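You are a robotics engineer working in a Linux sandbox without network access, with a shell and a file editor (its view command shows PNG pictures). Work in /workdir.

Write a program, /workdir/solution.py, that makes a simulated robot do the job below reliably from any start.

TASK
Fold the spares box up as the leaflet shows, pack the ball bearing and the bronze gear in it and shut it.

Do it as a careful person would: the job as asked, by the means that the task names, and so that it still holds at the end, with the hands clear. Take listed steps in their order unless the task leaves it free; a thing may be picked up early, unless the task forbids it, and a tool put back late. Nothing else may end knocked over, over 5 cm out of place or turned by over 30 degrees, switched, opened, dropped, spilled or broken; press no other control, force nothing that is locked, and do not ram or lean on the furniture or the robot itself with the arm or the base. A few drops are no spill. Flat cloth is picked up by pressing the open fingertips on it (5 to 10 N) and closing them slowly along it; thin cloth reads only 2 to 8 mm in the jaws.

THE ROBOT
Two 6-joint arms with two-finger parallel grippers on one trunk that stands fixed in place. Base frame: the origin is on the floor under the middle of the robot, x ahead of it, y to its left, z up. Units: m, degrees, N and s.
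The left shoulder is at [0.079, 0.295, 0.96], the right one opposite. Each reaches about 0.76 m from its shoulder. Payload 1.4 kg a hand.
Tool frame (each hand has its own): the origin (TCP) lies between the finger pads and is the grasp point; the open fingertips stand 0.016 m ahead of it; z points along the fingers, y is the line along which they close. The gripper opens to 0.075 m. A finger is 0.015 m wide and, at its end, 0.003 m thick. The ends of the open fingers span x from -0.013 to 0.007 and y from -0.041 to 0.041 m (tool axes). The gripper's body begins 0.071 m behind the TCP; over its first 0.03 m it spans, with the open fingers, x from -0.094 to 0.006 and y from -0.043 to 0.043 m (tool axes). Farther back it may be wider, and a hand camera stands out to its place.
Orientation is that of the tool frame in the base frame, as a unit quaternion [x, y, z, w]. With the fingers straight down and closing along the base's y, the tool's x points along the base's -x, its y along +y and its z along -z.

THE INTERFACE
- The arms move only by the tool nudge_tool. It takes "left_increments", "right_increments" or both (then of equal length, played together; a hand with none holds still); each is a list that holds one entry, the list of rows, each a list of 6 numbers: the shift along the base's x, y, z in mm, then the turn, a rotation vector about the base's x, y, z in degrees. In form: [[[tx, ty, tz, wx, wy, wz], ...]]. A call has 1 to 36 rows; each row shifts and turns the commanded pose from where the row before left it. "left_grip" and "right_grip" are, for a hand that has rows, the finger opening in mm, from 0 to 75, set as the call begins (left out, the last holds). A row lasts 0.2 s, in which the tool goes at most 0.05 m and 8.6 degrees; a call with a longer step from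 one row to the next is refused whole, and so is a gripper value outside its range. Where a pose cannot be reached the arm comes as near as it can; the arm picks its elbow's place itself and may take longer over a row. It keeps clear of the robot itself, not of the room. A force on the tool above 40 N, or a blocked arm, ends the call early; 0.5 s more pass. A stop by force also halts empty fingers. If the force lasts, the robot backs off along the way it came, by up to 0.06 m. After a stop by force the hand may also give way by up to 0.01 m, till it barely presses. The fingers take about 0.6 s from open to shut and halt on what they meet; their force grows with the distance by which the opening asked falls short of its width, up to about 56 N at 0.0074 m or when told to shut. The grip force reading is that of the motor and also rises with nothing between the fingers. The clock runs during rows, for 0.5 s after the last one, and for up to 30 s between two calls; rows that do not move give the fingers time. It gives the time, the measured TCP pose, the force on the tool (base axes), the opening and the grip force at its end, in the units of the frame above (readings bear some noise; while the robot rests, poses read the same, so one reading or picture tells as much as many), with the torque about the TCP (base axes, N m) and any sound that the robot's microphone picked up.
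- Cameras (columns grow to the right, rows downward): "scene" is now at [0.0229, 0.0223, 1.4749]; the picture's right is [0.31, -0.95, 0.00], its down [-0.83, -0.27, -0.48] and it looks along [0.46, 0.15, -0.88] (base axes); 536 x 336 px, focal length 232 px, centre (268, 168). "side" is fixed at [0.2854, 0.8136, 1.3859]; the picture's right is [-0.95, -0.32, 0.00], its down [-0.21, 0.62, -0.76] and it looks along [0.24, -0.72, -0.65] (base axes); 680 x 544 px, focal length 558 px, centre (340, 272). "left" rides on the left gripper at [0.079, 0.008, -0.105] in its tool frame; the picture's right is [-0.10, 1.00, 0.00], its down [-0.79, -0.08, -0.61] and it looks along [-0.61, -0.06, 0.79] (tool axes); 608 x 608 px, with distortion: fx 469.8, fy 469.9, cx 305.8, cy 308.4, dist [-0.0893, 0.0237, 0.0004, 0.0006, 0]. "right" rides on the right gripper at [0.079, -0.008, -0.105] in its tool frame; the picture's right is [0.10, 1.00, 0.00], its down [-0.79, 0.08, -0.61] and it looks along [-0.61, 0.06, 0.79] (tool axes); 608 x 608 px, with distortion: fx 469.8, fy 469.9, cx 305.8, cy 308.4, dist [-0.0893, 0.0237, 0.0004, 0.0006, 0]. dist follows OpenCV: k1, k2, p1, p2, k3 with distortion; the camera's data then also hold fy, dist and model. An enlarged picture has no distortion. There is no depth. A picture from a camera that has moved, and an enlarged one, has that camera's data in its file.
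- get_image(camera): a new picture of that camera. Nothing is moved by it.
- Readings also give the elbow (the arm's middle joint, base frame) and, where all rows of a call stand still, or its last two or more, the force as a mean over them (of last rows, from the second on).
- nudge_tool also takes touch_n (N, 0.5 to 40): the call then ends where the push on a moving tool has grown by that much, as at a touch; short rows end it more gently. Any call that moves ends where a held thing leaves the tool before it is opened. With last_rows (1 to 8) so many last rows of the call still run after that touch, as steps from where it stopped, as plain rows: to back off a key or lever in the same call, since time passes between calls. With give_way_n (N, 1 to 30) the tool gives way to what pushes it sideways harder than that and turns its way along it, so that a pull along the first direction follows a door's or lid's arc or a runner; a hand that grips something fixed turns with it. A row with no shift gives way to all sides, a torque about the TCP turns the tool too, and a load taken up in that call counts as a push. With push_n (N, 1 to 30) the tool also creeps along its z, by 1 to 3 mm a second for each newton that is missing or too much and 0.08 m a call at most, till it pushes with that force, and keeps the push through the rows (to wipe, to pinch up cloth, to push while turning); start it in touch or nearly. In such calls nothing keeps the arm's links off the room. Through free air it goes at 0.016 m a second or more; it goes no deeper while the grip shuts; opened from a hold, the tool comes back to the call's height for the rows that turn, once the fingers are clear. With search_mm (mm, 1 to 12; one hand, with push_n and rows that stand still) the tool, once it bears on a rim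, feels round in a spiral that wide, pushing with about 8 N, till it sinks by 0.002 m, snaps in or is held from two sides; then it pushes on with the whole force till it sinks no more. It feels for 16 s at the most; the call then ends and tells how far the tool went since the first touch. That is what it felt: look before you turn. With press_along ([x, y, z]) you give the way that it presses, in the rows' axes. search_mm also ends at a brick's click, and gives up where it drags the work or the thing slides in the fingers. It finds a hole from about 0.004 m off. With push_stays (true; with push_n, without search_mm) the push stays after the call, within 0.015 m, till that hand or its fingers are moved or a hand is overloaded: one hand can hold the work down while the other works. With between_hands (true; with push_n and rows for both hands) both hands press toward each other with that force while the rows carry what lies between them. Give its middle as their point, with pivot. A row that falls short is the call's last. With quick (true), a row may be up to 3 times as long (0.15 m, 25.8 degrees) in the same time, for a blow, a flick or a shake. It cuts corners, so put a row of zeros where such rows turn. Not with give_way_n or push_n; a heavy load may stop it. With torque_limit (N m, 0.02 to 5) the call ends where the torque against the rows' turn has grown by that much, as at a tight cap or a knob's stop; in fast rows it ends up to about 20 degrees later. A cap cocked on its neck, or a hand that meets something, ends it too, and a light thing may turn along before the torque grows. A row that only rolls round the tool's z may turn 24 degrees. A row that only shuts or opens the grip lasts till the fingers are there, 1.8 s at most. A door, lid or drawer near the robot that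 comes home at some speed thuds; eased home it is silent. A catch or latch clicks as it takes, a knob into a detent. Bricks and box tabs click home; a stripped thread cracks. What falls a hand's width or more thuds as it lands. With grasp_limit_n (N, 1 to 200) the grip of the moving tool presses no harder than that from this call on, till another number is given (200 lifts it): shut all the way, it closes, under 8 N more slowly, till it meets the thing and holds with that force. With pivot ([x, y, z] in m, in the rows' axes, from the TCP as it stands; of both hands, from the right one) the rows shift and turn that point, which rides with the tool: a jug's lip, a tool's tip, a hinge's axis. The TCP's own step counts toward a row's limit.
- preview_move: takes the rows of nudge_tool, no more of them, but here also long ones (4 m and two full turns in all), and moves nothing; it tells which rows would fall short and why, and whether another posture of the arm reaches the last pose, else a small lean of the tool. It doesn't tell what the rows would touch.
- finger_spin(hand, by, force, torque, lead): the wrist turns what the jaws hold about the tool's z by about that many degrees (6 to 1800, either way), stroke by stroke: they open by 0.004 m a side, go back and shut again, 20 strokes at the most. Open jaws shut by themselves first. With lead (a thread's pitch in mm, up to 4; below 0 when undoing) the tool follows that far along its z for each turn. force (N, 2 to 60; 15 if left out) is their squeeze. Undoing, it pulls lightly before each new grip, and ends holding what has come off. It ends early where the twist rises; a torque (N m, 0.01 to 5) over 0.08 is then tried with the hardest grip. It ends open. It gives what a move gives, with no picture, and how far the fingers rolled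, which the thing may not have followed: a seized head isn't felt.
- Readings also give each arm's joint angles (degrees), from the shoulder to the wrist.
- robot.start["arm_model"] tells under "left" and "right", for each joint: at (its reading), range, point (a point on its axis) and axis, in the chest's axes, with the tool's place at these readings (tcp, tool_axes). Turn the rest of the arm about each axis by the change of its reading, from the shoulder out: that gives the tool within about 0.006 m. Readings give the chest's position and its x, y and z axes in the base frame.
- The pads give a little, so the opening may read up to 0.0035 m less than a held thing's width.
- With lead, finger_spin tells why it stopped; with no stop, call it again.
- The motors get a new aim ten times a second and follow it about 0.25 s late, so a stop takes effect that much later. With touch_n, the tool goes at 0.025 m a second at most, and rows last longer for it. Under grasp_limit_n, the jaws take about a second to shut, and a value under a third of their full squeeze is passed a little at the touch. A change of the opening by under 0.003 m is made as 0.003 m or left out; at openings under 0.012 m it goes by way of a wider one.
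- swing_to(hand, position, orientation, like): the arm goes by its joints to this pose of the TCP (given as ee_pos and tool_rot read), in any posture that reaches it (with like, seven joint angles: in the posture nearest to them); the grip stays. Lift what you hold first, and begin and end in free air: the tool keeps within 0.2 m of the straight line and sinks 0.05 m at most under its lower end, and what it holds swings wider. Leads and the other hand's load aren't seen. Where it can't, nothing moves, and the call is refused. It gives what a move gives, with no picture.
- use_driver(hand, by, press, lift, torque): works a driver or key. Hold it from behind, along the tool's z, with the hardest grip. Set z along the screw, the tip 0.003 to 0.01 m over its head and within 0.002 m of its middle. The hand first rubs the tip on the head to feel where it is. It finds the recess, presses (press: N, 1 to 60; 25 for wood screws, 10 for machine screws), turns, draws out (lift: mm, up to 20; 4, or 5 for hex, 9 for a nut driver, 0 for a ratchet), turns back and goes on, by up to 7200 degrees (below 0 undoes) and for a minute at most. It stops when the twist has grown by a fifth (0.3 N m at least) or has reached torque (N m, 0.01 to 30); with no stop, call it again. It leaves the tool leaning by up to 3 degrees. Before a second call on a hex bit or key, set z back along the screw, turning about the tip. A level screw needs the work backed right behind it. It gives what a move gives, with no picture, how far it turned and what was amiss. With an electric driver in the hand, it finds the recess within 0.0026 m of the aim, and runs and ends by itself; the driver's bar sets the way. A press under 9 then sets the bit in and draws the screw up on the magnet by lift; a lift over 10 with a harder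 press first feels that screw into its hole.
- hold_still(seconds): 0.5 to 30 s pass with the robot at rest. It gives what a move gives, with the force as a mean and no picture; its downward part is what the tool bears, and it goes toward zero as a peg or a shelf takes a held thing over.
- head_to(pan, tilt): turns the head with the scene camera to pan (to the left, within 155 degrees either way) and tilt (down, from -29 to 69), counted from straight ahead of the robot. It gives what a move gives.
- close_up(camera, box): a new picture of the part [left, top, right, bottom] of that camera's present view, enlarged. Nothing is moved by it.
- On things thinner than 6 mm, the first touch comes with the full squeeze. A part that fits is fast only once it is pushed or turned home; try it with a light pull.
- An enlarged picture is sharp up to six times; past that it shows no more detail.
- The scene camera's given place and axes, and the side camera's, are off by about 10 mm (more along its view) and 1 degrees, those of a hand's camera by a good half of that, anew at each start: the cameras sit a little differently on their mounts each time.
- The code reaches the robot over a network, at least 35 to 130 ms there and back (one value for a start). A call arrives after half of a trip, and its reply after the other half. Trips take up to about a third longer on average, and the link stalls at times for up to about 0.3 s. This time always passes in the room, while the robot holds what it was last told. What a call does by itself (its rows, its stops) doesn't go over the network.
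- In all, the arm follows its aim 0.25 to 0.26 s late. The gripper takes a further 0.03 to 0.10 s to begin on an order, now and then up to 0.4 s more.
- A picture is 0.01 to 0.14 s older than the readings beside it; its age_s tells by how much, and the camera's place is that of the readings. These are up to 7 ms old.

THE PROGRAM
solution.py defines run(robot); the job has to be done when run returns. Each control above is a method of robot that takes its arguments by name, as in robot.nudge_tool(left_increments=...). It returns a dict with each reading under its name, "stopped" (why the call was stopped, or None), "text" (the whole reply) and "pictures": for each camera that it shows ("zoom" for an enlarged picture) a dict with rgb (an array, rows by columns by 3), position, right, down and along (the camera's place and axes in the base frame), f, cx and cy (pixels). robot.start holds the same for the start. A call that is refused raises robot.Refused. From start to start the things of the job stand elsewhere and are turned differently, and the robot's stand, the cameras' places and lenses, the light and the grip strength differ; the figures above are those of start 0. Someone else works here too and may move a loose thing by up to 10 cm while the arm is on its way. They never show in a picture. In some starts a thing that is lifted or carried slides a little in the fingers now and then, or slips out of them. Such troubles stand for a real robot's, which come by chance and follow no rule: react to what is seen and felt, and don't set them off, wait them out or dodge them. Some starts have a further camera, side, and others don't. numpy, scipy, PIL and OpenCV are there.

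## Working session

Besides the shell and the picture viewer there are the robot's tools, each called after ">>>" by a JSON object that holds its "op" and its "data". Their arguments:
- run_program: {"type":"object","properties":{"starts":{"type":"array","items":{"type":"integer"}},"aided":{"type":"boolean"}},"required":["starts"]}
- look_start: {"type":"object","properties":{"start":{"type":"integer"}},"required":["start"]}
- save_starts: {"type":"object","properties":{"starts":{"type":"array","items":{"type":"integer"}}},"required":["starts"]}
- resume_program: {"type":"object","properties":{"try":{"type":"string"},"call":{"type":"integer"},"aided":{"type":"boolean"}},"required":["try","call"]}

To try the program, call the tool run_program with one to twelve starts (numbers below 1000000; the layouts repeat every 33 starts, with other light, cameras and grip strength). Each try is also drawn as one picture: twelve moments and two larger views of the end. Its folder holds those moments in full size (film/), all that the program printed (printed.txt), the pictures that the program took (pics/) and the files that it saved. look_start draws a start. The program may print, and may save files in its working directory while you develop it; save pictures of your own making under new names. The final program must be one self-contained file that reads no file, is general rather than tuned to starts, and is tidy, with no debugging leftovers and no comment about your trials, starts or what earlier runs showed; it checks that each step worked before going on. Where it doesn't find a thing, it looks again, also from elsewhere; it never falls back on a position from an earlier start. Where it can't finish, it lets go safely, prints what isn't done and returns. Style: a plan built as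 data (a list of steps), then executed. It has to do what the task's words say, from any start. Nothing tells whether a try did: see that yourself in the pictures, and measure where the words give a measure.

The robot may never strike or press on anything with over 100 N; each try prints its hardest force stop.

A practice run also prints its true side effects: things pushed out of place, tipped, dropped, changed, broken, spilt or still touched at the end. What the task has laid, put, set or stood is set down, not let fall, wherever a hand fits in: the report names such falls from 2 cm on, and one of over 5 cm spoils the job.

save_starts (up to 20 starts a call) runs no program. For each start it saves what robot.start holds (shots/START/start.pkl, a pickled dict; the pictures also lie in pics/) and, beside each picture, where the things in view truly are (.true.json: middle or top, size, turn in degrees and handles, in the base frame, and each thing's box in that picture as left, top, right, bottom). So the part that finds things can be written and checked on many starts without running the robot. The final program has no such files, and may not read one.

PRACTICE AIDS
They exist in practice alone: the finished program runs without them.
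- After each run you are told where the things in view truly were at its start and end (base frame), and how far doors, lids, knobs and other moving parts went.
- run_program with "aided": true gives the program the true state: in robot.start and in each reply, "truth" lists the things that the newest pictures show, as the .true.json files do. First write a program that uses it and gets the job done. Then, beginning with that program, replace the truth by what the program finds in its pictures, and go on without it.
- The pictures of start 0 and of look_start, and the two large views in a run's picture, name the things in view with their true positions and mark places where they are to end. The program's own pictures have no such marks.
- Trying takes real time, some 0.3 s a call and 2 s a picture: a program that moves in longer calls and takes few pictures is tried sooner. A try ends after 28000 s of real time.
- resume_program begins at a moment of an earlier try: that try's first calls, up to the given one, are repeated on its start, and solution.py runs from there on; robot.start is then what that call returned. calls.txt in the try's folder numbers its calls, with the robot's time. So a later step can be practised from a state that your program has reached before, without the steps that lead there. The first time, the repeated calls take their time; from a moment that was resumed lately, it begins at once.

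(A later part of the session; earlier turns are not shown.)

```bash
cd /workdir; cat dev/h_job.py
```

```text
# ---------------------------------------------------------------- looking, and placing the work

# Poses from which a hand's camera sights the flat blank: shift along x and y, height, heading, lean along x and y.
SIGHTS = ((0, 0, 110, 20, -10, -10), (-20, 40, 70, 60, -10, -15), (10, -70, 80, -10, -15, 0), (-60, 0, 60, 90, 0, -15),
          (30, 0, 60, 90, -20, -20), (-40, -30, 60, -30, 0, 0), (-40, 0, 50, 30, 0, -10), (20, 30, 60, 10, -25, 10))
LATCHED = {"front wall": 89, "wall top": 92, "inner wall": 86} | dict.fromkeys(SIDES + FRONT_EARS, 89)
THINGS_ZONE = vec(200, -520, 0), vec(700, 60, 20)
# Where the box is best worked on: which point of its long axis, at which x, and pairs of its skew and that point's y.
Station = namedtuple("Station", "anchor x skews")
FLAT = Station(0, 410, ((25, 35), (0, 0), (-25, -35)))
TRAY = Station(0, 400, ((25, 35), (-25, -35)))
LID = Station(193, 400, ((32, 40), (-32, -40)))
SHUT = Station(0, 415, ((-10, -40),))


class Bench(Hands):
    """Keeps track of the box and the things by sight, and brings the box to where the hands can work on it."""

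    def __init__(self, rig):
        super().__init__(rig)
        self.tints, self.station, self.agreement, self.bent = None, None, 0, set()

    def survey(self, pan):
        """Find the flat blank, the things and the free table, and correct the head camera by the blank's known shape."""
        rig, flat = self.rig, Box((0, 0), 0)
        self.park(poses=AWAY)
        rig.turn_head(pan)
        self.tints = np.nanpercentile(Overhead(rig.scene, (330, -350), (600, 400), 4).tint, (25, 94))
        self.box = self.searched(rig.scene, flat, range(0, 360, 6))
        if self.locate_head():
            self.find_things()
            self.table = Table(rig.scene, self.tints, self.box, self.things.values())
        self.park()

    def searched(self, view, box, yaws):
        return Likeness(Overhead(view, (130, -450), (850, 650), 4), self.tints, box).placed(box, yaws)

    def close_view(self, *boxes):
        corners = np.concatenate([corners_of(box) for box in boxes])
        view = self.rig.scene_view(corners.min(0) - [25, 35, 0], corners.max(0) + [0, 35, 0])
        shadow = view.p + (corners - view.p) * view.p[2] / (view.p[2] - corners[:, 2:])
        return view, shadow.min(0) - 35, shadow.max(0) + 35

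    def outline(self):
        points, ways = outline_points()
        return self.box.centre + points @ rot_z(self.box.yaw).T, ways @ rot_z(self.box.yaw).T

    def locate_head(self):
        """Take the head camera's height and tilt from the flat blank; its place over the table and its heading stay."""
        scene, (view, low, high) = self.rig.scene, self.close_view(self.box)
        self.box = Likeness(Overhead(view, low, high), self.tints, self.box).refined(self.box, [], (2, 1))
        if locate_camera(view, *self.outline(), (self.box.centre - view.p) @ view.R, (12, 8, 4, 3, 3, 3)) is None:
            return False
        turn = -rotvec(view.R @ scene.R.T)[2]
        box = Box(scene.p + rot_z(turn) @ (self.box.centre - view.p), self.box.yaw + turn)
        scene.p, scene.R = view.p, view.R = vec(*scene.p[:2], view.p[2]), rot_z(turn) @ view.R
        likeness = Likeness(Overhead(view, low, high), self.tints, box)
        self.box = likeness.refined(box, [], (1, 0.5, 0.5))
        return likeness.agreement(self.box) > 0.35

    def look(self, expected):
        """See where the box is and how it is folded, after a move that was to leave it as expected. If it is not
        found there, search the table for it, and then once more with the hands out of the way."""
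        old, turn = self.box, wrap(expected.yaw - self.box.yaw)
        touched = [name for name in PANELS if expected.angles[name] != old.angles[name]]
        self.bent |= set(touched)
        most = {name: max(old.angles[name], expected.angles[name]) for name in PANELS}
        starts = [Box(expected.centre, expected.yaw, old.toward(expected, share).angles) for share in ((1, 0.5, 0) if touched else (1,))]
        fits = [self.fitted(starts, [old], np.arange(-9 - max(turn, 0), 10 - min(turn, 0), 3), touched, most)]
        for poses, enough in ((PARKED, 0.5), (AWAY, 0.44)):
            if max(fit[0] for fit in fits) < enough:
                self.park(poses=poses)
                found = self.searched(self.rig.scene_view(), starts[len(starts) // 2], old.yaw + np.arange(-90, 91, 6))
                fits.append(self.fitted([Box(found.centre, found.yaw, start.angles) for start in starts], [], range(-9, 10, 3), touched, most))
                self.park()
        self.agreement, self.box = max(fits, key=lambda fit: fit[0])
        if self.agreement < 0.36:
            raise Failed("the box cannot be made out")

    def fitted(self, starts, others, turns, touched, most):
        """The best fit to a new picture, from several guesses, and how well the picture bears it out."""
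        def loose(box):
            return [name for name in PANELS if name in self.bent and not (box.angles["front wall"] > 80 and name in LATCHED)]

        view, low, high = self.close_view(*starts, *others)
        coarse, fine = [Overhead(view, low, high, step) for step in (2, 1)]
        tints, fits = np.nanpercentile(fine.tint, (25, 94)), []
        for start in starts:
            likeness, free = Likeness(coarse, tints, start, self.things.values(), most), loose(start)
            box = max(start, likeness.placed(start, start.yaw + np.array(turns)), key=likeness.score)
            for names in (touched, free):
                box = likeness.scanned(likeness.refined(box, [], (1, 0.5)), [name for name in free if name in names])
            box = likeness.refined(box, free, (2, 1))
            fits.append((likeness.score(box) - 30 * len(fits), box, start))
        _, box, start = max(fits, key=lambda fit: fit[0])
        likeness, free = Likeness(fine, tints, start, self.things.values(), most), loose(box)
        box = box.folded(LATCHED if box.angles["front wall"] > 80 else {})
        box = likeness.refined(likeness.scanned(likeness.refined(box, free, (1, 1, 0.5)), free), free, (1, 0.5, 0.5))
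        return likeness.agreement(box), box

    def sees(self, name, view, low, high):
        return find_thing(view, name, np.nanpercentile(Overhead(view, low - 90, high + 90, 4).tint, (35, 94)), low, high)

    def find_things(self):
        """Look for both things where they were, round the box and all over the table, with the hands in two postures."""
        missing = list(THINGS)
        for poses in (AWAY, PARKED):
            self.park(poses=poses)
            zones = [(self.box.centre - [130, 130, 0], self.box.centre + [130, 130, 20])] * (self.table is not None and self.latched())
            for low, high in [THINGS_ZONE, *zones, (vec(200, -60, 0), vec(700, 380, 20))]:
                view = self.rig.scene_view(low, high)
                for name in list(missing):
                    if (place := find_thing(view, name, self.tints, low, high)) is not None:
                        self.things[name] = place + CARD * EZ * self.inside(place, 70)
                        missing.remove(name)
                if not missing:
                    return self.park()
        self.park()
        raise Failed("the " + " and the ".join(missing) + " cannot be seen")

    def inside(self, place, within):
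        return np.abs(rot_z(-self.box.yaw) @ (place - self.box.centre) - 3 * EY)[:2].max() < within

    def calibrate(self, poses):
        """Learn where the hands truly are from their cameras' pictures of the flat blank."""
        box, counts = self.box, {side: len(arm.sightings) for side, arm in self.rig.arms.items()}
        for (side, arm), way in zip(self.rig.arms.items(), (-1, 1)):
            axis = np.array([box.at("base", 0, y, 0) for y in range(-100, 201, 20)])
            anchor, views = axis[norm(axis - vec(420, -20 * way, 0)).argmin()], []
            for x, y, z, heading, *lean in poses:
                R = down(way * heading, vec(lean[0], way * lean[1], 0))
                places = anchor + vec(x, way * y, z) + np.outer((0, 40, 80, 120), unit((arm.points[0] - anchor) * [1, 1, 0]))
                ways = self.ways(side, [(places, R)] * 3, 75, [box] * 3, (), merit=vec(1, 0.8, 0.6, 0.4))
                if len(ways.score) and ways.score[0] > 0.2:
                    self.enter(side, ways.path(0)[0], 75)
                    self.rig.settle(side)
                    views.append(self.rig.hand_view(side))
                    self.rig.sight(side, views[-1], *self.outline())
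                    if len(views) >= 3 and arm.tips_seen is None:
                        self.rig.sight_fingertips(side, views)
                    arm.calibrate()
                    arm.goal = None
            self.park(side)
        self.look(box)
        if moved(box, self.box) > 3:
            for side, arm in self.rig.arms.items():
                del arm.sightings[counts[side]:]
                arm.calibrate()

    def calibrated(self, count):
        return all(len(arm.sightings) >= count and arm.tips_seen for arm in self.rig.arms.values())

    def clearance(self, box):
        points = box.points()
        return min([self.table.room(points).min()] + [norm((points - place)[:, :2]).min() - 30
                                                      for place in self.things.values() if not self.inside(place, 70)])

    def places(self, station):
        """Free places for the box, the likeliest first, and none too like an earlier one."""
        way = np.sign(cosd(self.box.yaw))
        skews = np.arange(-75, 76, 12.5) if self.standing() else [wrap(way * (self.box.yaw - 90) + 90)]
        x, y, skew = grid(range(340, 541, 15), range(-105, 106, 35), skews)
        yaw = 90 + way * (skew - 90)
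        centres = vecs(x, way * y, 0) - station.anchor * rot_z(yaw)[..., 1]
        cost = (np.abs(x - station.x) / 30 + np.min([np.abs(skew - a) / 15 + np.abs(y - b) / 70 for a, b in station.skews], 0)
                + norm(centres - self.box.centre) / 400 + np.abs(wrap(yaw - self.box.yaw)) / 90)
        cost[centres[:, 0] < self.table.front + 72] = np.inf
        while np.isfinite(cost[k := cost.argmin()]):
            box = Box(centres[k], yaw[k], self.box.angles)
            cost[k] = np.inf
            if self.clearance(box) > 14:
                cost += 2 * ((np.abs(x - x[k]) < 20) & (np.abs(y - y[k]) < 40) & (np.abs(skew - skew[k]) < 15))
                yield box

    def best_place(self, station, plan):
        """The place for the box at which a job rates best, with that rating."""
        here, best = self.box, (-9, self.box)
        try:
            for self.box in list(islice(self.places(station), 24)):
                best = max(best, (plan().score, self.box), key=lambda pair: pair[0])
                if best[0] > 0.85:
                    break
        finally:
            self.box = here
        return best

    def shift(self, target):
        """Slide the box to another place, in several goes if need be. It can only be turned by a standing side."""
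        for _ in range(5):
            here = self.box
            target = Box(target.centre, target.yaw if self.standing() else here.yaw, here.angles)
            if norm(target.centre - here.centre) < 10 and abs(wrap(target.yaw - here.yaw)) < 4:
                return
            least = min(self.clearance(here), 12) - 3
            for shares in ((1, 1), (1, 0.5), (0.5, 0.5), (1, 0), (0.5, 0), (0, 1), (0, 0.5)):
                goal = here.toward(target, *shares)
                if (moved(here, goal) > 8 and all(self.clearance(here.toward(goal, share)) > least for share in np.linspace(0.2, 1, 5))
                        and (choice := self.plan_slide(goal)).score > 0.2):
                    break
            else:
                return
            packed = any(self.inside(place, 70) for place in self.things.values())
            self.attempt(self.slide, choice)
            self.look(goal)
            if packed:
                self.find_things()
            if moved(here, self.box) < 4:
                return

    def attempt(self, act, choice):
        try:
            act(choice)
        except Failed as trouble:
            print("Trouble:", trouble)
            self.shun(choice)
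            self.withdraw()

    def prepared(self, plan, station):
        """The way to do a job, after bringing the box to a better place for it if that is needed."""
        for _ in range(3):
            fresh, self.station = station is not self.station, station
            choice = Choice() if fresh else plan()
            if choice.score > 0.65:
                return choice
            score, target = self.best_place(station, plan)
            if score < choice.score + 0.15:
                return choice
            self.shift(target)
        return plan()

    def aside(self, place):
        return place[1] < max(-375, self.table.end + 105)

    def aside_routes(self, name):
        """Ways for a thing to the free table at the right, low over the flat blank."""
        start, others = self.things[name], [place for other, place in self.things.items() if other != name]
        places = vecs(*grid(np.arange(max(self.table.front + 50, 290), 560, 20), range(-430, -330, 20)), 0)
        free = [place for place in places[np.argsort(norm(places - vec(340, -450, 0)))]
                if self.aside(place + 12 * EY) and self.table.room(place[None])[0] > 55 and all(norm(place - other) > 85 for other in others)]
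        return [[start, start + 26 * EZ, (start + place) / 2 + 26 * EZ, place + 26 * EZ, place] for place in free[:7:3]]

    def packing_routes(self, name):
        """Ways for a thing into the box: low over the table, straight or along the lid, and up only to pass the wall."""
        start, box = self.things[name], self.box
        others = [place for other, place in self.things.items() if other != name]
        places = [box.at("base", x, y, CARD) for y in (2, 24, -20) for x in (30, -30)]
        near = box.centre + unit((start - box.centre) * [1, 1, 0]) * min(150, norm(start - box.centre))
        lanes = [((start + near) / 2, near)] + [(box.at("base", x, 290, 0), box.at("base", x, 40, 0)) for x in (128, -128)
                                                if (start - box.centre) @ rot_z(box.yaw)[:, 1] > 120]
        low = 60 if norm(start - box.centre) < 150 else 26
        return [[start, start + low * EZ, far + low * EZ, near + low * EZ, near + 60 * EZ, place + 57 * EZ, place]
                for place in [place for place in places if all(norm(place - other) > 56.5 for other in others)][:2]
                for far, near in lanes if min(far[0], near[0]) > min(self.table.front + 15, start[0] - 1)]


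# ---------------------------------------------------------------- the plan

# A move is planned, and then done with that plan; it is to leave some creases at these angles.
Move = namedtuple("Move", "plan act angles station", defaults=(None, None))
# A step is tried till it is done. move gives the next move from the moves so far; first are steps to see to before each.
Step = namedtuple("Step", "title done move tries needed first", defaults=(True, ()))


def build_plan(bench):
    def angle(name):
        return bench.box.angles[name]

    def unplanned(act):
        return Move(lambda: Choice(1), lambda _: act())

    def pinch(name, station):
        angles = {name: angle(name) + 8} | ({"wall top": 1, "front wall": 1} if name == "inner wall" else {})
        return Move(partial(bench.plan_pinch, name), partial(bench.pinch, name), angles, station)

    def fold(name, top, dwell, rest, station):
        angles = {panel: angle(panel) - 15 for panel in carried(name) if dwell > 1}
        return Move(partial(bench.plan_fold, name, top), partial(bench.fold, name, top, dwell), angles | {name: rest}, station)

    def fold_up(title, which, top, dwell, rest, least, station):
        """Pinch a flat panel till a finger fits under its edge, then fold it so far over that it springs back to rest."""
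        def move(past):
            name, pinched = which(), [move.act.func == bench.pinch for move in past]
            strokes = len(list(takewhile(bool, pinched[::-1])))
            low = strokes < 3 and bench.box.edge_height(name) < 12 - 1.2 * strokes
            if low or (past and not strokes and angle(name) < min(LOW_FOLD, least - 14)):
                return pinch(name, station)
            return fold(name, top + 3 * (bool(past) and angle(name) > least - 14), dwell, rest, station)

        return Step(f"fold the {title}", lambda: angle(which()) >= least, move, 14)

    def roll(past):
        if past and past[-1].act == bench.roll and bench.box.edge_height("inner wall") < 15:
            return pinch("inner wall", TRAY)
        return Move(bench.plan_roll, bench.roll, LATCHED, TRAY)

    def side(rank):
        return sorted(SIDES, key=lambda name: bench.box.crease(name)[0][0])[rank]

    def carry(name, routes, station):
        def act(choice):
            bench.attempt(partial(bench.take, name, partial(bench.sees, name)), choice)
            bench.find_things()

        return lambda past: Move(lambda: bench.plan_take(name, routes(name)), act, {}, station)

    def near_side_jobs():
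        return min(bench.plan_pinch(side(0)), bench.plan_fold(side(0), 150), key=lambda choice: choice.score)._replace(side=None)

    def recalibrate(_):
        bench.locate_head()
        bench.calibrate(SIGHTS[1:])

    def lid_jobs():
        lifted = bench.plan_lift()
        if lifted.score < 0.6:
            return lifted
        box, bench.box = bench.box, bench.box.folded({"back wall": 34})
        score, bench.box = bench.plan_shut().score, box
        return lifted._replace(score=min(lifted.score, max(score, 0.3)))

    ears = [Step(f"turn in the {name}", lambda name=name: angle(name) >= 78,
                 lambda past, name=name: Move(partial(bench.plan_ear, name), bench.fold_ear, {name: 90, PANELS[name][0]: 81}, TRAY), 4)
            for name in FRONT_EARS + BACK_EARS]
    upright = [Step(f"set the {name} upright", lambda name=name: angle(name) >= 85,
                    lambda past, name=name: fold(name, 97, 1, 89, TRAY), 2, False) for name in SIDES]
    inner = Step("bend the inner wall", lambda: bench.box.edge_height("inner wall") > 2.5, lambda past: pinch("inner wall", TRAY), 8)
    lift = Step("raise the back wall", lambda: angle("back wall") + angle("lid") / 2 >= 26,
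                lambda past: Move(lid_jobs, bench.lift_lid, {"back wall": 34, "lid": 2}, SHUT), 4)
    shut = {"back wall": 89, "lid": 92, "lid flap": 86} | dict.fromkeys(BACK_EARS + WINGS, 90)
    return [
        Step("find the box and the parts", lambda: bench.table is not None,
             lambda past: unplanned(lambda: bench.survey((0, 20, -15)[len(past)])), 3),
        Step("sight the blank with both hands", lambda: bench.calibrated(2),
             lambda past: unplanned(lambda: bench.calibrate(SIGHTS[3 * len(past) % 6:][:3])), 3),
        *[Step(f"put the {name} aside", lambda name=name: bench.aside(bench.things[name]), carry(name, bench.aside_routes, None), 4)
          for name in THINGS],
        Step("sight the blank in the middle", lambda: bench.station is not None and bench.calibrated(7),
             lambda past: Move(near_side_jobs, recalibrate, None, FLAT), 3),
        fold_up("near side", partial(side, 0), 150, 25, 88, 84, FLAT),
        fold_up("far side", partial(side, 1), 154, 25, 88, 85, TRAY),
        inner,
        *ears,
        Step("roll the front wall over the ears", bench.latched, roll, 7, first=[*ears[:2], *upright]),
        Step("press the tabs home", lambda: bench.rig.clicks >= 2,
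             lambda past: Move(partial(bench.plan_seat, (0, 42, -42)[len(past)]), bench.seat, {}, TRAY), 3, False),
        *[fold_up(name, partial(str, name), 160, 22, 95, 86, LID) for name in WINGS],
        fold_up("lid flap", lambda: "lid flap", 110, 1, 60, 48, LID),
        lift,
        *[Step(f"pack the {name}", lambda name=name: bench.inside(bench.things[name], 41), carry(name, bench.packing_routes, SHUT), 5)
          for name in THINGS],
        Step("shut the lid", lambda: angle("back wall") > 80 and angle("back wall") + angle("lid") > 173 and angle("lid flap") > 50,
             lambda past: Move(bench.plan_shut, bench.shut, shut, SHUT), 4),
    ]


def execute(bench, step):
    """Try a step till it is seen to be done. Tells whether it is."""
    past, bench.shunned = [], []
    while not step.done() and len(past) < step.tries:
        shunned = bench.shunned
        for earlier in step.first:
            execute(bench, earlier)
        move, bench.shunned = step.move(past), shunned
        past.append(move)
        choice = bench.prepared(move.plan, move.station) if move.station else move.plan()
        if choice.score <= 0:
            print("Trouble: no way was found to", step.title)
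            break
        before = bench.box
        bench.attempt(move.act, choice)
        if move.angles is not None:
            bench.look(before.folded(move.angles))
        if move.angles and all(abs(bench.box.angles[name] - before.angles[name]) < 3 for name in move.angles):
            bench.shun(choice)
    return step.done()


def run(robot):
    bench = Bench(Rig(robot))
    plan = build_plan(bench)
    try:
        while plan and (execute(bench, plan[0]) or not plan[0].needed):
            del plan[0]
    except (Failed, robot.Refused) as trouble:
        print("Trouble:", trouble)
        with suppress(Failed, robot.Refused):
            bench.withdraw()
    print("Not done: " + "; ".join(step.title for step in plan) if plan else "The box is folded, packed and shut.")
```

```bash
cd /workdir; grep -v "^     f0" runs/093_start16/log.txt | cut -c1-220
```

```text
wall 15:50:15
   0    0 w   0 == find the box and the parts
   4    5 w   8    box (392 85 347) d(9.6 -4.5 -0.1) ag 0.00 head True
   7   11 w  13    things ring [ 334. -353.    0.] d[11. -4.  0.] gear [ 374. -257.    0.] d[11. -3.  0.]
   8   13 w  15 == sight the blank with both hands
  43   74 w  88    box (392 85 347) d(9.8 -4.4 -0.1) ag 0.63 0.2s
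  43   74 w  88    sightings [(3, True), (3, True)] front 217
  43   74 w  88 == put the ball bearing aside
  43   74 w  88   > act  1.33 R hd  15 lean  0 az-180 
  43   74 w  88   > take ball bearing 1.33 R hd  15 lean  0 az-180 
  64  112 w 130    things ring [ 350. -428.    0.] d[11. -5.  0.] gear [ 374. -257.    0.] d[11. -3.  0.]
  65  112 w 131    box (392 85 347) d(9.8 -4.4 -0.1) ag 0.63 0.2s
  65  112 w 131 == put the bronze gear aside
  65  112 w 132   > act  1.33 R hd  30 lean  0 az-180 
  65  112 w 132   > take bronze gear 1.33 R hd  30 lean  0 az-180 
  88  153 w 177    things ring [ 350. -428.    0.] d[11. -5.  0.] gear [ 430. -389.    0.] d[11. -4.  0.]
  89  153 w 178    box (392 85 347) d(9.8 -4.4 -0.1) ag 0.63 0.2s
  89  153 w 178 == sight the blank in the middle
  89  153 w 205    place 0.84 (385 105 -13) 24s
  89  153 w 205   > slide  1.28 L hd -13 lean  0 az-180 
  96  194 w 235    box (389 98 347) d(10.0 -4.6 -0.1) ag 0.61 0.2s
  97  194 w 237    box (389 97 347) d(9.9 -5.0 0.0) ag 0.61 head True
 160  303 w 339    box (389 97 347) d(9.9 -4.9 -0.2) ag 0.61 0.2s
 160  303 w 339    sightings [(10, True), (10, True)] front 217
 160  303 w 339 == fold the near side
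 160  303 w 339   > pinch LS 0.82 L hd  80 lean 20 az  11 44
 178  342 w 379    box (392 97 347) d(10.7 -5.0 0.1) LS 9/13 ag 0.62 0.5s
 178  342 w 379   > pinch LS 0.78 L hd  80 lean 20 az  11 44
 196  381 w 424    box (390 97 347) d(10.3 -4.9 0.1) LS 24/27 ag 0.62 0.4s
 196  381 w 425   > fold LS 25 0.91 L hd -90 lean 24 az  90 | hd  42 lean 24 az -90
 226  469 w 533    box (392 97 347) d(10.8 -4.5 0.0) LS 83/85 LBE -6/-7 LFE -7/-7? ag 0.62 0.9s
 226  469 w 534   > fold LS 25 1.07 L hd  59 lean 12 az 120 | hd  14 lean 12 az-120
 250  548 w 638    box (394 97 347) d(11.0 -4.9 -0.0) LS 89/92 LBE -27/-29 LFE -30/-29? ag 0.64 0.8s
 250  548 w 638 == fold the far side
 250  548 w 638    place 1.08 (400 -35 -25) 0s
 250  548 w 638   > slide  1.28 L hd-111 lean  1 az 159 
 260  574 w 671    box (402 -33 335) d(10.8 -4.6 0.0) LS 88/90? LBE -27/-29 LFE -30/-29 ag 0.58 0.4s
 260  574 w 671   > pinch RS 1.08 R hd  68 lean 24 az 176 52
 278  608 w 709    box (401 -32 335) d(10.5 -4.6 -0.0) RS 3/0? LS 88/89? LBE -27/-29 LFE -30/-29 ag 0.59 0.8s
 278  608 w 709   > pinch RS 1.08 R hd  68 lean 24 az 175 52
 297  646 w 754    box (398 -29 335) d(10.9 -4.9 -0.0) RS 39/14?! LS 87/89? LBE -27/-29 LFE -29/-29 ag 0.61 0.8s
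 297  646 w 755   > fold RS 25 0.87 R hd  -5 lean 36 az-120 | hd  60 lean  0 az-180
 324  730 w 847    box (398 -29 335) d(11.1 -4.6 0.1) RS 86/86? LS 87/89? RBE -10/-9? LBE -27/-29 RFE -10/-9 LFE -29/-29 ag 0.62 1.4s
 324  730 w 847 == bend the inner wall
 324  730 w 847   > pinch IW 0.78 R hd -23 lean 17 az  93 38
 343  767 w 878    box (400 -26 335) d(11.7 -4.9 0.3) RS 86/86? LS 87/89? RBE -10/-9? LBE -27/-29 RFE -8/-9 LFE -31/-29 IW 4/13! ag 0.62 1.5s
 343  767 w 878 == turn in the left front ear
 343  767 w 880    place 1.08 (400 35 25) 2s
 343  767 w 880   > slide  1.28 L hd -82 lean  3 az-172 
 353  794 w 903    box (401 33 385) d(11.0 -4.8 0.1) RS 86/85? LS 85/87? RBE -9/-9 LBE -27/-29? RFE -9/-9? LFE -29/-29 FW 4/0? TOP 2/-0? IW 4/13?! ag 0.58 1.0s
 353  794 w 904   > fold_ear  1.08 R hd -58 lean 24 az-120 | hd  -0 lean  0 az-180
 373  856 w 966    box (400 33 384) d(10.0 -4.2 -0.0) RS 84/85? LS 79/80? RBE -9/-9 LBE -28/-29 RFE -9/-9? LFE 94/94? FW 4/0? TOP 2/-0? IW 6/13? ag 0.58 1.6s
 373  856 w 966 == turn in the right front ear
 373  856 w 967   > fold_ear  0.68 R hd 112 lean 48 az -90 | hd  45 lean 12 az-150
 394  920 w1035    box (400 33 384) d(10.2 -4.3 0.1) RS 73/74? LS 80/81? RBE -9/-9 LBE -28/-29 RFE 89/89? LFE 94/94? FW 4/0? TOP 2/-0? IW 7/13? ag 0.59 1.6s
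 394  920 w1035 == turn in the left back ear
 394  920 w1037    place 1.08 (400 -35 -25) 2s
 394  920 w1037   > slide  1.28 L hd -99 lean 10 az 171 
 404  947 w1066    box (400 -33 335) d(10.9 -4.3 -0.0) RS 73/74? LS 78/80? RBE -9/-9? LBE -27/-29 RFE 89/89 LFE 93/94 FW 3/0 TOP -2/-0 IW 3/13! ag 0.56 1.0s
 404  947 w1066   > fold_ear  1.03 L hd  58 lean 24 az 120 | hd  -0 lean  0 az-180
 421 1004 w1129    box (400 -33 335) d(11.3 -4.3 0.2) RS 73/74? LS 71/74? RBE -9/-9? LBE 98/97? RFE 89/89 LFE 93/94 IW 4/13! ag 0.58 1.9s
 421 1004 w1129 == turn in the right back ear
 421 1004 w1130   > fold_ear  0.81 L hd  55 lean 36 az 120 | hd -60 lean  0 az-180
 442 1070 w1203    box (400 -33 335) d(11.4 -4.7 0.2) RS 78/77? LS 71/74? RBE 93/92? LBE 98/97? RFE 89/89 LFE 93/94 IW 4/13! ag 0.58 1.7s
 442 1070 w1203 == roll the front wall over the ears
 442 1070 w1203 == set the right side upright
 442 1070 w1204   > fold RS 97 1 1.07 R hd -75 lean 12 az -90 | hd -76 lean 12 az 150
 459 1112 w1249    box (400 -33 335) d(11.2 -4.7 -0.0) RS 87/86? LS 71/74? RBE 93/92? LBE 98/97? RFE 90/89 LFE 93/94 IW 4/13! ag 0.58 1.7s
 459 1112 w1249 == set the left side upright
 459 1112 w1250   > fold LS 97 1 1.02 L hd-108 lean 24 az 120 | hd  59 lean 12 az -90
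 474 1151 w1296    box (401 -33 335) d(11.6 -4.8 0.1) RS 87/86? LS 89/92? RBE 93/92? LBE 99/97? RFE 90/89 LFE 93/94 IW 4/13! ag 0.61 1.6s
 474 1151 w1296   > roll  0.78 R hd -21 lean 20 az -77 | hd  60 lean 12 az  60
 529 1232 w1406    box (401 -33 335) d(11.7 -4.5 0.3) RS 87/86? LS 89/92? RBE 93/92? LBE 99/97? RFE 90/89 LFE 91/91 FW 40/43 TOP 68/32! IW 47/78! ag 0.58 2.0s
 529 1232 w1407   > roll  1.02 R hd -24 lean 13 az -86 | hd  59 lean 12 az  90
 579 1308 w1514    box (402 -33 335) d(11.9 -4.3 0.2) RS 88/86? LS 89/92? RBE 93/92? LBE 99/97? RFE 89/89 LFE 90/91 FW 50/51 TOP 50/34! IW 68/78! ag 0.62 1.9s
 579 1308 w1515   > roll  1.02 R hd -23 lean 13 az -86 | hd  60 lean 24 az  60
 630 1387 w1641    box (403 -33 336) d(12.5 -3.6 0.5) RS 88/86? LS 89/92? RBE 94/92? LBE 100/97? RFE 89/89 LFE 90/90 FW 50/52 TOP 50/34! IW 68/78! ag 0.61 2.4s
 630 1387 w1641   > roll  0.71 R hd -23 lean 13 az -86 | hd  -1 lean 12 az  60
 683 1464 w1761    box (403 -33 336) d(11.9 -4.2 0.3) RS 88/86? LS 89/92? RBE 93/92? LBE 100/97? RFE 89/89 LFE 90/91 FW 50/51 TOP 50/34! IW 68/78! ag 0.62 2.3s
 683 1464 w1768    place 1.12 (385 -35 -50) 7s
 683 1464 w1769   > slide  1.28 L hd-131 lean  1 az 139 
 693 1501 w1809    box (385 -33 310) d(12.0 -4.3 0.1) RS 87/86? LS 88/90? RBE 93/92? LBE 100/97? RFE 89/89 LFE 90/91? FW 50/51 TOP 50/34! IW 69/78! ag 0.59 1.2s
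 693 1501 w1809   > roll  1.12 R hd -50 lean 11 az-140 | hd  28 lean 24 az  60
 751 1586 w1945    box (385 -32 310) d(12.2 -3.9 -0.2) RS 87/86? LS 88/90? RBE 93/92? LBE 101/97? RFE 89/89 LFE 90/94? FW 50/52 TOP 50/34! IW 68/78! ag 0.60 1.9s
 751 1586 w1946   > roll  0.71 R hd -49 lean 13 az-111 | hd  44 lean 24 az  60
 800 1662 w2066    box (385 -33 310) d(11.9 -3.6 0.0) RS 87/86? LS 88/90? RBE 93/92? LBE 101/97? RFE 89/89 LFE 90/94? FW 50/52 TOP 50/34! IW 68/78! ag 0.60 2.2s
 800 1662 w2066   > roll  0.97 R hd 132 lean 16 az -92 | hd -55 lean 36 az  60
 859 1751 w2198    box (386 -32 310) d(12.4 -3.8 0.1) RS 87/86? LS 88/90? RBE 93/92? LBE 101/97? RFE 89/89 LFE 90/94? FW 50/52 TOP 50/34! IW 68/78! ag 0.60 2.5s
 859 1751 w2198 NOT DONE roll the front wall over the ears
 860 1751 w2201 box [374, -28, 1] -50.0 RS 86? LS 90? RBE 92? LBE 97? RFE 89 LFE 94? FW 52 TOP 34 IW 78
wall 16:26:55
```

```bash
cd /workdir; grep -v "^     f0" runs/093_start9/log.txt | cut -c1-240
```

```text
wall 15:50:15
   0    0 w   0 == find the box and the parts
   4    5 w   7    box (548 179 154) d(-0.3 -18.0 -0.6) ag 0.00 head True
   7   11 w  13    things ring [ 540. -222.    0.] d[ -2. -16.   0.] gear [ 518. -449.    0.] d[ -4. -16.   0.]
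   8   12 w  15 == sight the blank with both hands
  42   69 w  81    box (548 179 154) d(-0.2 -17.9 -0.6) ag 0.60 0.2s
  42   69 w  81    sightings [(2, True), (3, True)] front 397
  42   69 w  81 == put the ball bearing aside
  42   69 w  82   > act  1.23 R hd -60 lean  0 az-180 
  42   69 w  82   > take ball bearing 1.23 R hd -60 lean  0 az-180 
  67  113 w 135    things ring [ 455. -389.    0.] d[ -4. -15.   0.] gear [ 518. -449.    0.] d[ -4. -16.   0.]
  68  113 w 136    box (548 179 154) d(-0.2 -17.9 -0.6) ag 0.60 0.2s
  68  113 w 136 == sight the blank in the middle
  68  113 w 158    place 0.50 (505 -35 154) 19s
  68  113 w 158   > slide  1.02 L hd -41 lean 20 az 139 
  79  158 w 201    box (525 12 152) d(-1.4 -16.9 -0.7) ag 0.52 0.2s
  79  158 w 201   > slide  1.18 R hd   2 lean  0 az-180 
  88  178 w 219    box (508 -28 152) d(-2.1 -16.6 -0.5) ag 0.53 0.2s
  88  178 w 241    place 0.64 (505 -35 152) 20s
  89  178 w 252    box (508 -26 152) d(-1.7 -14.7 -0.7) ag 0.53 head True
 150  300 w 354    box (508 -26 152) d(-1.7 -14.7 -0.7) ag 0.55 0.2s
 150  300 w 354    sightings [(9, True), (10, True)] front 397
 150  300 w 354 == fold the near side
 150  300 w 357    place 0.64 (505 -35 152) 2s
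 150  300 w 357   > pinch RS 0.50 R hd  61 lean 13 az -65 28
 168  335 w 389    box (511 -27 152) d(-0.6 -14.6 -1.0) RS 7/11 ag 0.55 0.4s
 168  335 w 391    place 0.65 (505 -70 152) 2s
 168  335 w 391   > slide  1.18 R hd   2 lean  0 az-180 
 175  354 w 416    box (504 -63 153) d(-1.0 -14.4 -0.9) RS 7/11 ag 0.54 0.2s
 175  354 w 418    place 0.64 (505 -35 153) 2s
 175  354 w 418   > pinch RS 0.64 R hd  61 lean 15 az -59 33
 194  390 w 454    box (507 -65 152) d(-1.6 -14.0 -0.9) RS 17/18 ag 0.55 0.6s
 194  390 w 455   > fold RS 25 0.91 L hd  59 lean 12 az 120 | hd  58 lean 24 az -90
 217  468 w 545    box (508 -65 152) d(-1.1 -14.5 -0.8) RS 84/86 RBE -10/-10 RFE -10/-10 ag 0.55 0.9s
 217  468 w 545 == fold the far side
 217  468 w 546    place 1.08 (475 -35 130) 1s
 217  468 w 546   > slide  1.28 L hd-133 lean  6 az 137 
 231  500 w 582    box (473 -34 130) d(-1.7 -14.6 -0.9) RS 84/85 RBE -10/-10 RFE -10/-10 ag 0.52 1.0s
 231  500 w 582   > pinch LS 1.08 R hd  43 lean 24 az 150 52
 249  533 w 622    box (469 -31 130) d(-1.5 -14.5 -0.9) RS 84/85 LS 2/0? RBE -10/-10 RFE -10/-10 ag 0.52 0.8s
 249  533 w 622   > pinch LS 1.01 R hd  43 lean 24 az 150 52
 272  573 w 671    box (468 -28 130) d(-0.9 -13.8 -0.9) RS 84/84 LS 8/7? RBE -9/-10 RFE -10/-10 ag 0.52 0.8s
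 272  573 w 671   > pinch LS 1.01 R hd  44 lean 24 az 151 52
 291  610 w 713    box (467 -27 131) d(-1.1 -14.1 -0.9) RS 83/84 LS 30/27? RBE -9/-10 RFE -9/-10 ag 0.53 0.8s
 291  610 w 714   > fold LS 25 1.02 R hd -74 lean 24 az -90 | hd  45 lean  0 az-180
 319  694 w 810    box (465 -25 131) d(-1.4 -14.9 -0.9) RS 83/84 LS 88/87? RBE -9/-10 LBE -15/-14 RFE -9/-10 LFE -13/-14? ag 0.55 1.4s
 319  694 w 810 == bend the inner wall
 319  694 w 811    place 0.78 (475 -35 155) 1s
 319  694 w 811   > slide  1.28 L hd-123 lean  7 az 147 
 334  728 w 839    box (474 -31 155) d(-1.0 -14.5 -1.0) RS 84/86 LS 88/87? RBE -9/-10 LBE -15/-14 RFE -10/-10 LFE -13/-14? ag 0.55 0.6s
 334  728 w 839   > pinch IW 0.78 L hd -27 lean 17 az-143 38
 352  766 w 872    box (474 -33 155) d(-0.8 -14.4 -0.9) RS 84/86 LS 87/87? RBE -9/-10 LBE -15/-14 RFE -10/-10 LFE -14/-14? ag 0.60 1.4s
 352  766 w 872   > pinch IW 0.78 L hd -27 lean 17 az-143 38
 370  803 w 903    box (471 -37 155) d(-1.3 -14.3 -0.8) RS 84/86 LS 87/87? RBE -9/-10 LBE -16/-14 RFE -9/-10 LFE -14/-14? IW 4/1? ag 0.60 1.6s
 370  803 w 904 == turn in the left front ear
 370  803 w 906    place 0.96 (475 35 205) 1s
 370  803 w 906   > slide  1.28 L hd -82 lean  6 az-172 
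 383  832 w 932    box (479 34 205) d(-0.2 -14.4 -0.4) RS 82/84? LS 88/87? RBE -9/-10 LBE -15/-14? RFE -10/-10 LFE -14/-14 ag 0.57 0.9s
 383  832 w 933   > fold_ear  0.96 L hd -39 lean 36 az  90 | hd 120 lean  0 az-180
 401  889 w 990    box (479 33 205) d(0.1 -15.0 -0.5) RS 82/84? LS 89/87? RBE -9/-10 LBE -15/-14? RFE -10/-10 LFE 94/95 ag 0.61 1.8s
 401  889 w 990 == turn in the right front ear
 401  889 w 991   > fold_ear  0.92 L hd-111 lean 36 az 120 | hd 120 lean  0 az-180
 418  947 w1053    box (479 33 205) d(-0.2 -14.6 -0.5) RS 76/78? LS 88/87? RBE -9/-10 LBE -15/-14? RFE 94/96 LFE 94/95 ag 0.60 1.9s
 418  947 w1053 == turn in the left back ear
 418  947 w1060    place 0.87 (475 -35 130) 7s
 418  947 w1060   > slide  1.28 L hd-115 lean 14 az 155 
 432  987 w1099    box (476 -31 130) d(-2.0 -14.7 -0.8) RS 75/77 LS 88/87 RBE -14/-10 LBE -15/-14 RFE 96/96? LFE 93/95? TOP 4/-1? ag 0.51 2.3s
 432  987 w1099   > fold_ear  0.88 R hd  24 lean 36 az-120 | hd -60 lean 12 az 120
 454 1044 w1162    box (476 -31 130) d(-1.5 -14.7 -0.8) RS 75/77 LS 82/80 RBE -15/-10 LBE 97/94 RFE 96/96? LFE 93/95? TOP 4/0? ag 0.50 1.8s
 454 1044 w1162 == turn in the right back ear
 454 1044 w1162   > fold_ear  0.70 R hd  65 lean 36 az 180 | hd  -0 lean 24 az  90
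 472 1102 w1224    box (476 -30 130) d(-1.7 -14.4 -1.0) RS 81/81 LS 80/80 RBE 94/94 LBE 97/94 RFE 96/96? LFE 93/95? TOP 4/0? ag 0.52 1.8s
 472 1102 w1224 == roll the front wall over the ears
 472 1102 w1224 == set the right side upright
 472 1102 w1224   > fold RS 97 1 1.07 L hd  60 lean  0 az-180 | hd  15 lean 12 az-150
 492 1147 w1276    box (475 -30 130) d(-2.3 -14.2 -0.8) RS 86/86 LS 80/80 RBE 95/94 LBE 97/94 RFE 96/96? LFE 93/95? TOP 6/0? ag 0.54 1.7s
 492 1147 w1276 == set the left side upright
 492 1147 w1276   > fold LS 97 1 1.02 R hd -30 lean 24 az-120 | hd  30 lean  0 az-180
 507 1184 w1317    box (476 -31 130) d(-1.6 -14.6 -0.9) RS 85/86 LS 89/88 RBE 95/94 LBE 97/94 RFE 96/96? LFE 93/95? TOP 5/0? ag 0.53 1.7s
 507 1184 w1317    place 0.91 (475 35 205) 0s
 507 1184 w1317   > slide  1.28 L hd -90 lean  5 az 180 
 518 1212 w1342    box (479 35 205) d(-0.4 -14.6 -0.3) RS 84/85? LS 89/87? RBE 96/94 LBE 95/94? RFE 94/96 LFE 95/95 ag 0.53 1.0s
 518 1212 w1343   > roll  0.94 L hd  24 lean 17 az  94 | hd -16 lean 12 az-150
 581 1295 w1452    box (479 34 205) d(-0.4 -14.9 -0.5) RS 84/85? LS 88/87? RBE 96/94 LBE 96/94? RFE 94/96 LFE 88/88 ag 0.59 2.0s
 581 1295 w1452 == set the right side upright
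 581 1295 w1453   > fold RS 97 1 1.02 R hd -46 lean 24 az-150 | hd -90 lean 12 az  90
 595 1333 w1491    box (479 34 205) d(-0.5 -15.0 -0.3) RS 86/86? LS 88/87? RBE 96/94 LBE 96/94? RFE 94/96 LFE 88/88 ag 0.60 1.6s
 595 1333 w1493    place 0.50 (475 35 205) 2s
 595 1333 w1493   > pinch IW 0.50 L hd  25 lean 11 az -86 28
 612 1367 w1530    box (478 35 205) d(-0.9 -14.8 -0.3) RS 86/86? LS 87/87? RBE 96/94 LBE 96/94? RFE 94/95 LFE 88/88 IW 2/7 ag 0.60 1.7s
 612 1367 w1530   > roll  0.86 L hd  22 lean 20 az  77 | hd -44 lean 12 az -90
 675 1452 w1658    box (478 34 205) d(-0.2 -15.2 -0.3) RS 86/86? LS 88/88? RBE 97/94 LBE 96/94? RFE 92/95 LFE 94/95 FW 6/5 TOP -6/25! IW 42/13! ag 0.59 2.7s
 675 1452 w1658   > roll  0.86 L hd  23 lean 16 az  67 | hd -16 lean 12 az-150
   ## STOPPED stopped in row 2 (left hand): the held thing left the tool; the commanded pose is now the measured one
   ## STOPPED stopped in row 5 (left hand): the held thing left the tool; the commanded pose is now the measured one
   ## heard: click, click
 733 1531 w1786    box (478 33 205) d(-0.8 -15.4 -0.3) RBE 97/94 LBE 96/94? ag 0.61 1.9s
 733 1531 w1786 == fold the right lid wing
 733 1531 w1788    place 1.08 (608 89 130) 2s
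 733 1531 w1788   > slide  1.14 L hd -90 lean 16 az  94 
 743 1556 w1818    box (606 88 168) d(-0.2 -16.4 -0.4) RBE 96/94? LBE 96/94? ag 0.61 0.6s
 743 1556 w1818   > slide  0.82 L hd  53 lean  8 az-135 
 753 1578 w1844    box (608 91 130) d(-0.7 -17.0 -0.8) RBE 96/94 LBE 98/94? ag 0.59 0.6s
 753 1578 w1844   > pinch RW 1.08 R hd  37 lean 23 az -70 52
 770 1613 w1886    box (608 91 131) d(-0.5 -16.4 -0.5) RBE 96/94 LBE 98/94? RW 9/15 ag 0.61 0.9s
 770 1613 w1886   > pinch RW 1.07 R hd  38 lean 23 az -70 52
   ## STOPPED stopped in row 4 (right hand): the held thing left the tool; the commanded pose is now the measured one
 794 1654 w1934    box (609 91 131) d(-0.3 -16.7 -0.7) RBE 96/94 LBE 98/94? RW 30/32 ag 0.62 0.8s
 794 1654 w1935   > fold RW 22 1.02 L hd  58 lean 24 az 120 | hd  45 lean  0 az-180
 815 1724 w2034    box (609 90 131) d(-0.7 -16.5 -0.6) RBE 96/94 LBE 98/94? RW 48/49 ag 0.61 1.0s
 815 1724 w2034   > pinch RW 1.07 R hd  38 lean 23 az -70 52
 830 1754 w2067    box (606 92 131) d(-0.3 -16.4 -0.7) RBE 96/94 LBE 98/94? RW 48/49 ag 0.62 0.9s
 830 1754 w2067   > fold RW 22 1.02 L hd  44 lean 24 az 120 | hd -30 lean  0 az-180
 850 1821 w2155    box (606 92 131) d(-0.5 -16.7 -0.7) RBE 96/93 LBE 98/94? RW 48/50 ag 0.62 1.3s
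 850 1821 w2156   > pinch RW 1.01 R hd  38 lean 23 az -70 52
 871 1860 w2195    box (601 96 130) d(-0.4 -16.4 -0.6) RBE 95/93 LBE 98/94? RW 48/50 ag 0.62 1.2s
 871 1860 w2197   > fold RW 22 0.95 L hd  14 lean 24 az  90 | hd -30 lean  0 az-180
 894 1931 w2287    box (601 94 130) d(-0.7 -16.6 -0.7) RBE 95/93 LBE 98/94? RW 68/69 ag 0.62 1.2s
 894 1931 w2288   > fold RW 22 1.02 L hd  -0 lean 24 az  90 | hd -30 lean  0 az-180
 914 1995 w2368    box (601 94 130) d(-0.7 -16.6 -0.6) RBE 95/93 LBE 98/94? RW 80/81 ag 0.59 1.2s
 914 1995 w2369   > fold RW 22 1.02 L hd -14 lean 24 az  90 | hd -30 lean  0 az-180
 936 2062 w2460    box (601 94 130) d(-0.7 -16.4 -0.6) RBE 95/93 LBE 98/94? RW 99/100 ag 0.60 1.1s
 936 2062 w2460 == fold the left lid wing
 936 2062 w2460   > pinch LW 1.17 R hd  41 lean 22 az 141 52
 956 2099 w2497    box (601 95 130) d(-0.7 -16.5 -0.8) RBE 95/93 LBE 98/94? RW 100/100 LW 10/7 ag 0.60 1.2s
 956 2099 w2497   > pinch LW 1.17 R hd  41 lean 22 az 140 52
 974 2135 w2533    box (601 96 130) d(-0.6 -16.7 -0.7) RBE 95/93 LBE 97/94? RW 99/100 LW 23/26 ag 0.60 1.2s
 974 2135 w2534   > fold LW 22 1.02 R hd -14 lean 24 az -90 | hd  15 lean  0 az-180
 994 2202 w2609    box (601 96 130) d(-0.6 -16.4 -0.6) RBE 95/93 LBE 97/94? RW 99/99 LW 100/98 ag 0.60 1.4s
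 994 2202 w2609 == fold the lid flap
 994 2202 w2611    place 0.78 (577 188 142) 2s
 994 2202 w2611   > slide  1.14 L hd  49 lean 16 az-135 
1007 2230 w2635    box (576 187 143) d(0.4 -16.6 -0.6) RBE 95/93 LBE 97/94? RW 99/99 LW 99/98? ag 0.59 0.8s
1007 2230 w2635   > pinch FLAP 0.77 L hd -35 lean 17 az  82 38
1026 2265 w2670    box (578 190 143) d(0.2 -16.2 -0.5) RBE 95/93 LBE 96/94? FLAP 12/15 RW 99/99 LW 99/98? ag 0.63 1.4s
1026 2265 w2670   > pinch FLAP 0.78 L hd -35 lean 17 az  82 38
1050 2308 w2713    box (579 191 143) d(0.9 -16.5 -0.6) RBE 94/93 LBE 96/93? FLAP 23/26 RW 99/99 LW 99/98? ag 0.63 1.5s
1050 2308 w2714   > fold FLAP 1 1.02 R hd -42 lean 24 az -90 | hd  45 lean  0 az-180
1074 2358 w2771    box (578 192 143) d(0.2 -16.1 -0.4) RBE 94/93 LBE 96/93? FLAP 48/47 RW 99/99 LW 99/98? ag 0.63 1.5s
1074 2358 w2771 == raise the back wall
1074 2358 w2805    place 0.76 (475 105 192) 32s
1074 2358 w2805   > slide  0.52 L hd -94 lean  8 az-101 
1084 2411 w2838    box (476 107 193) d(0.2 -15.7 -0.3) RBE 96/93? LBE 96/93? FLAP 46/47 RW 99/99 LW 99/98? ag 0.63 1.0s
1084 2411 w2840   > lift_lid  0.65 R hd  10 lean 32 az-160 | hd -76 lean 12 az 150
QUIT
1085 2411 w2843 box [476, 123, 2] -167.0 RS 89 LS 89 RBE 93? LBE 93? RFE 90 LFE 90 FW 89 TOP 89 IW 90 FLAP 47 RW 99 LW 98?
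wall 16:37:37
```

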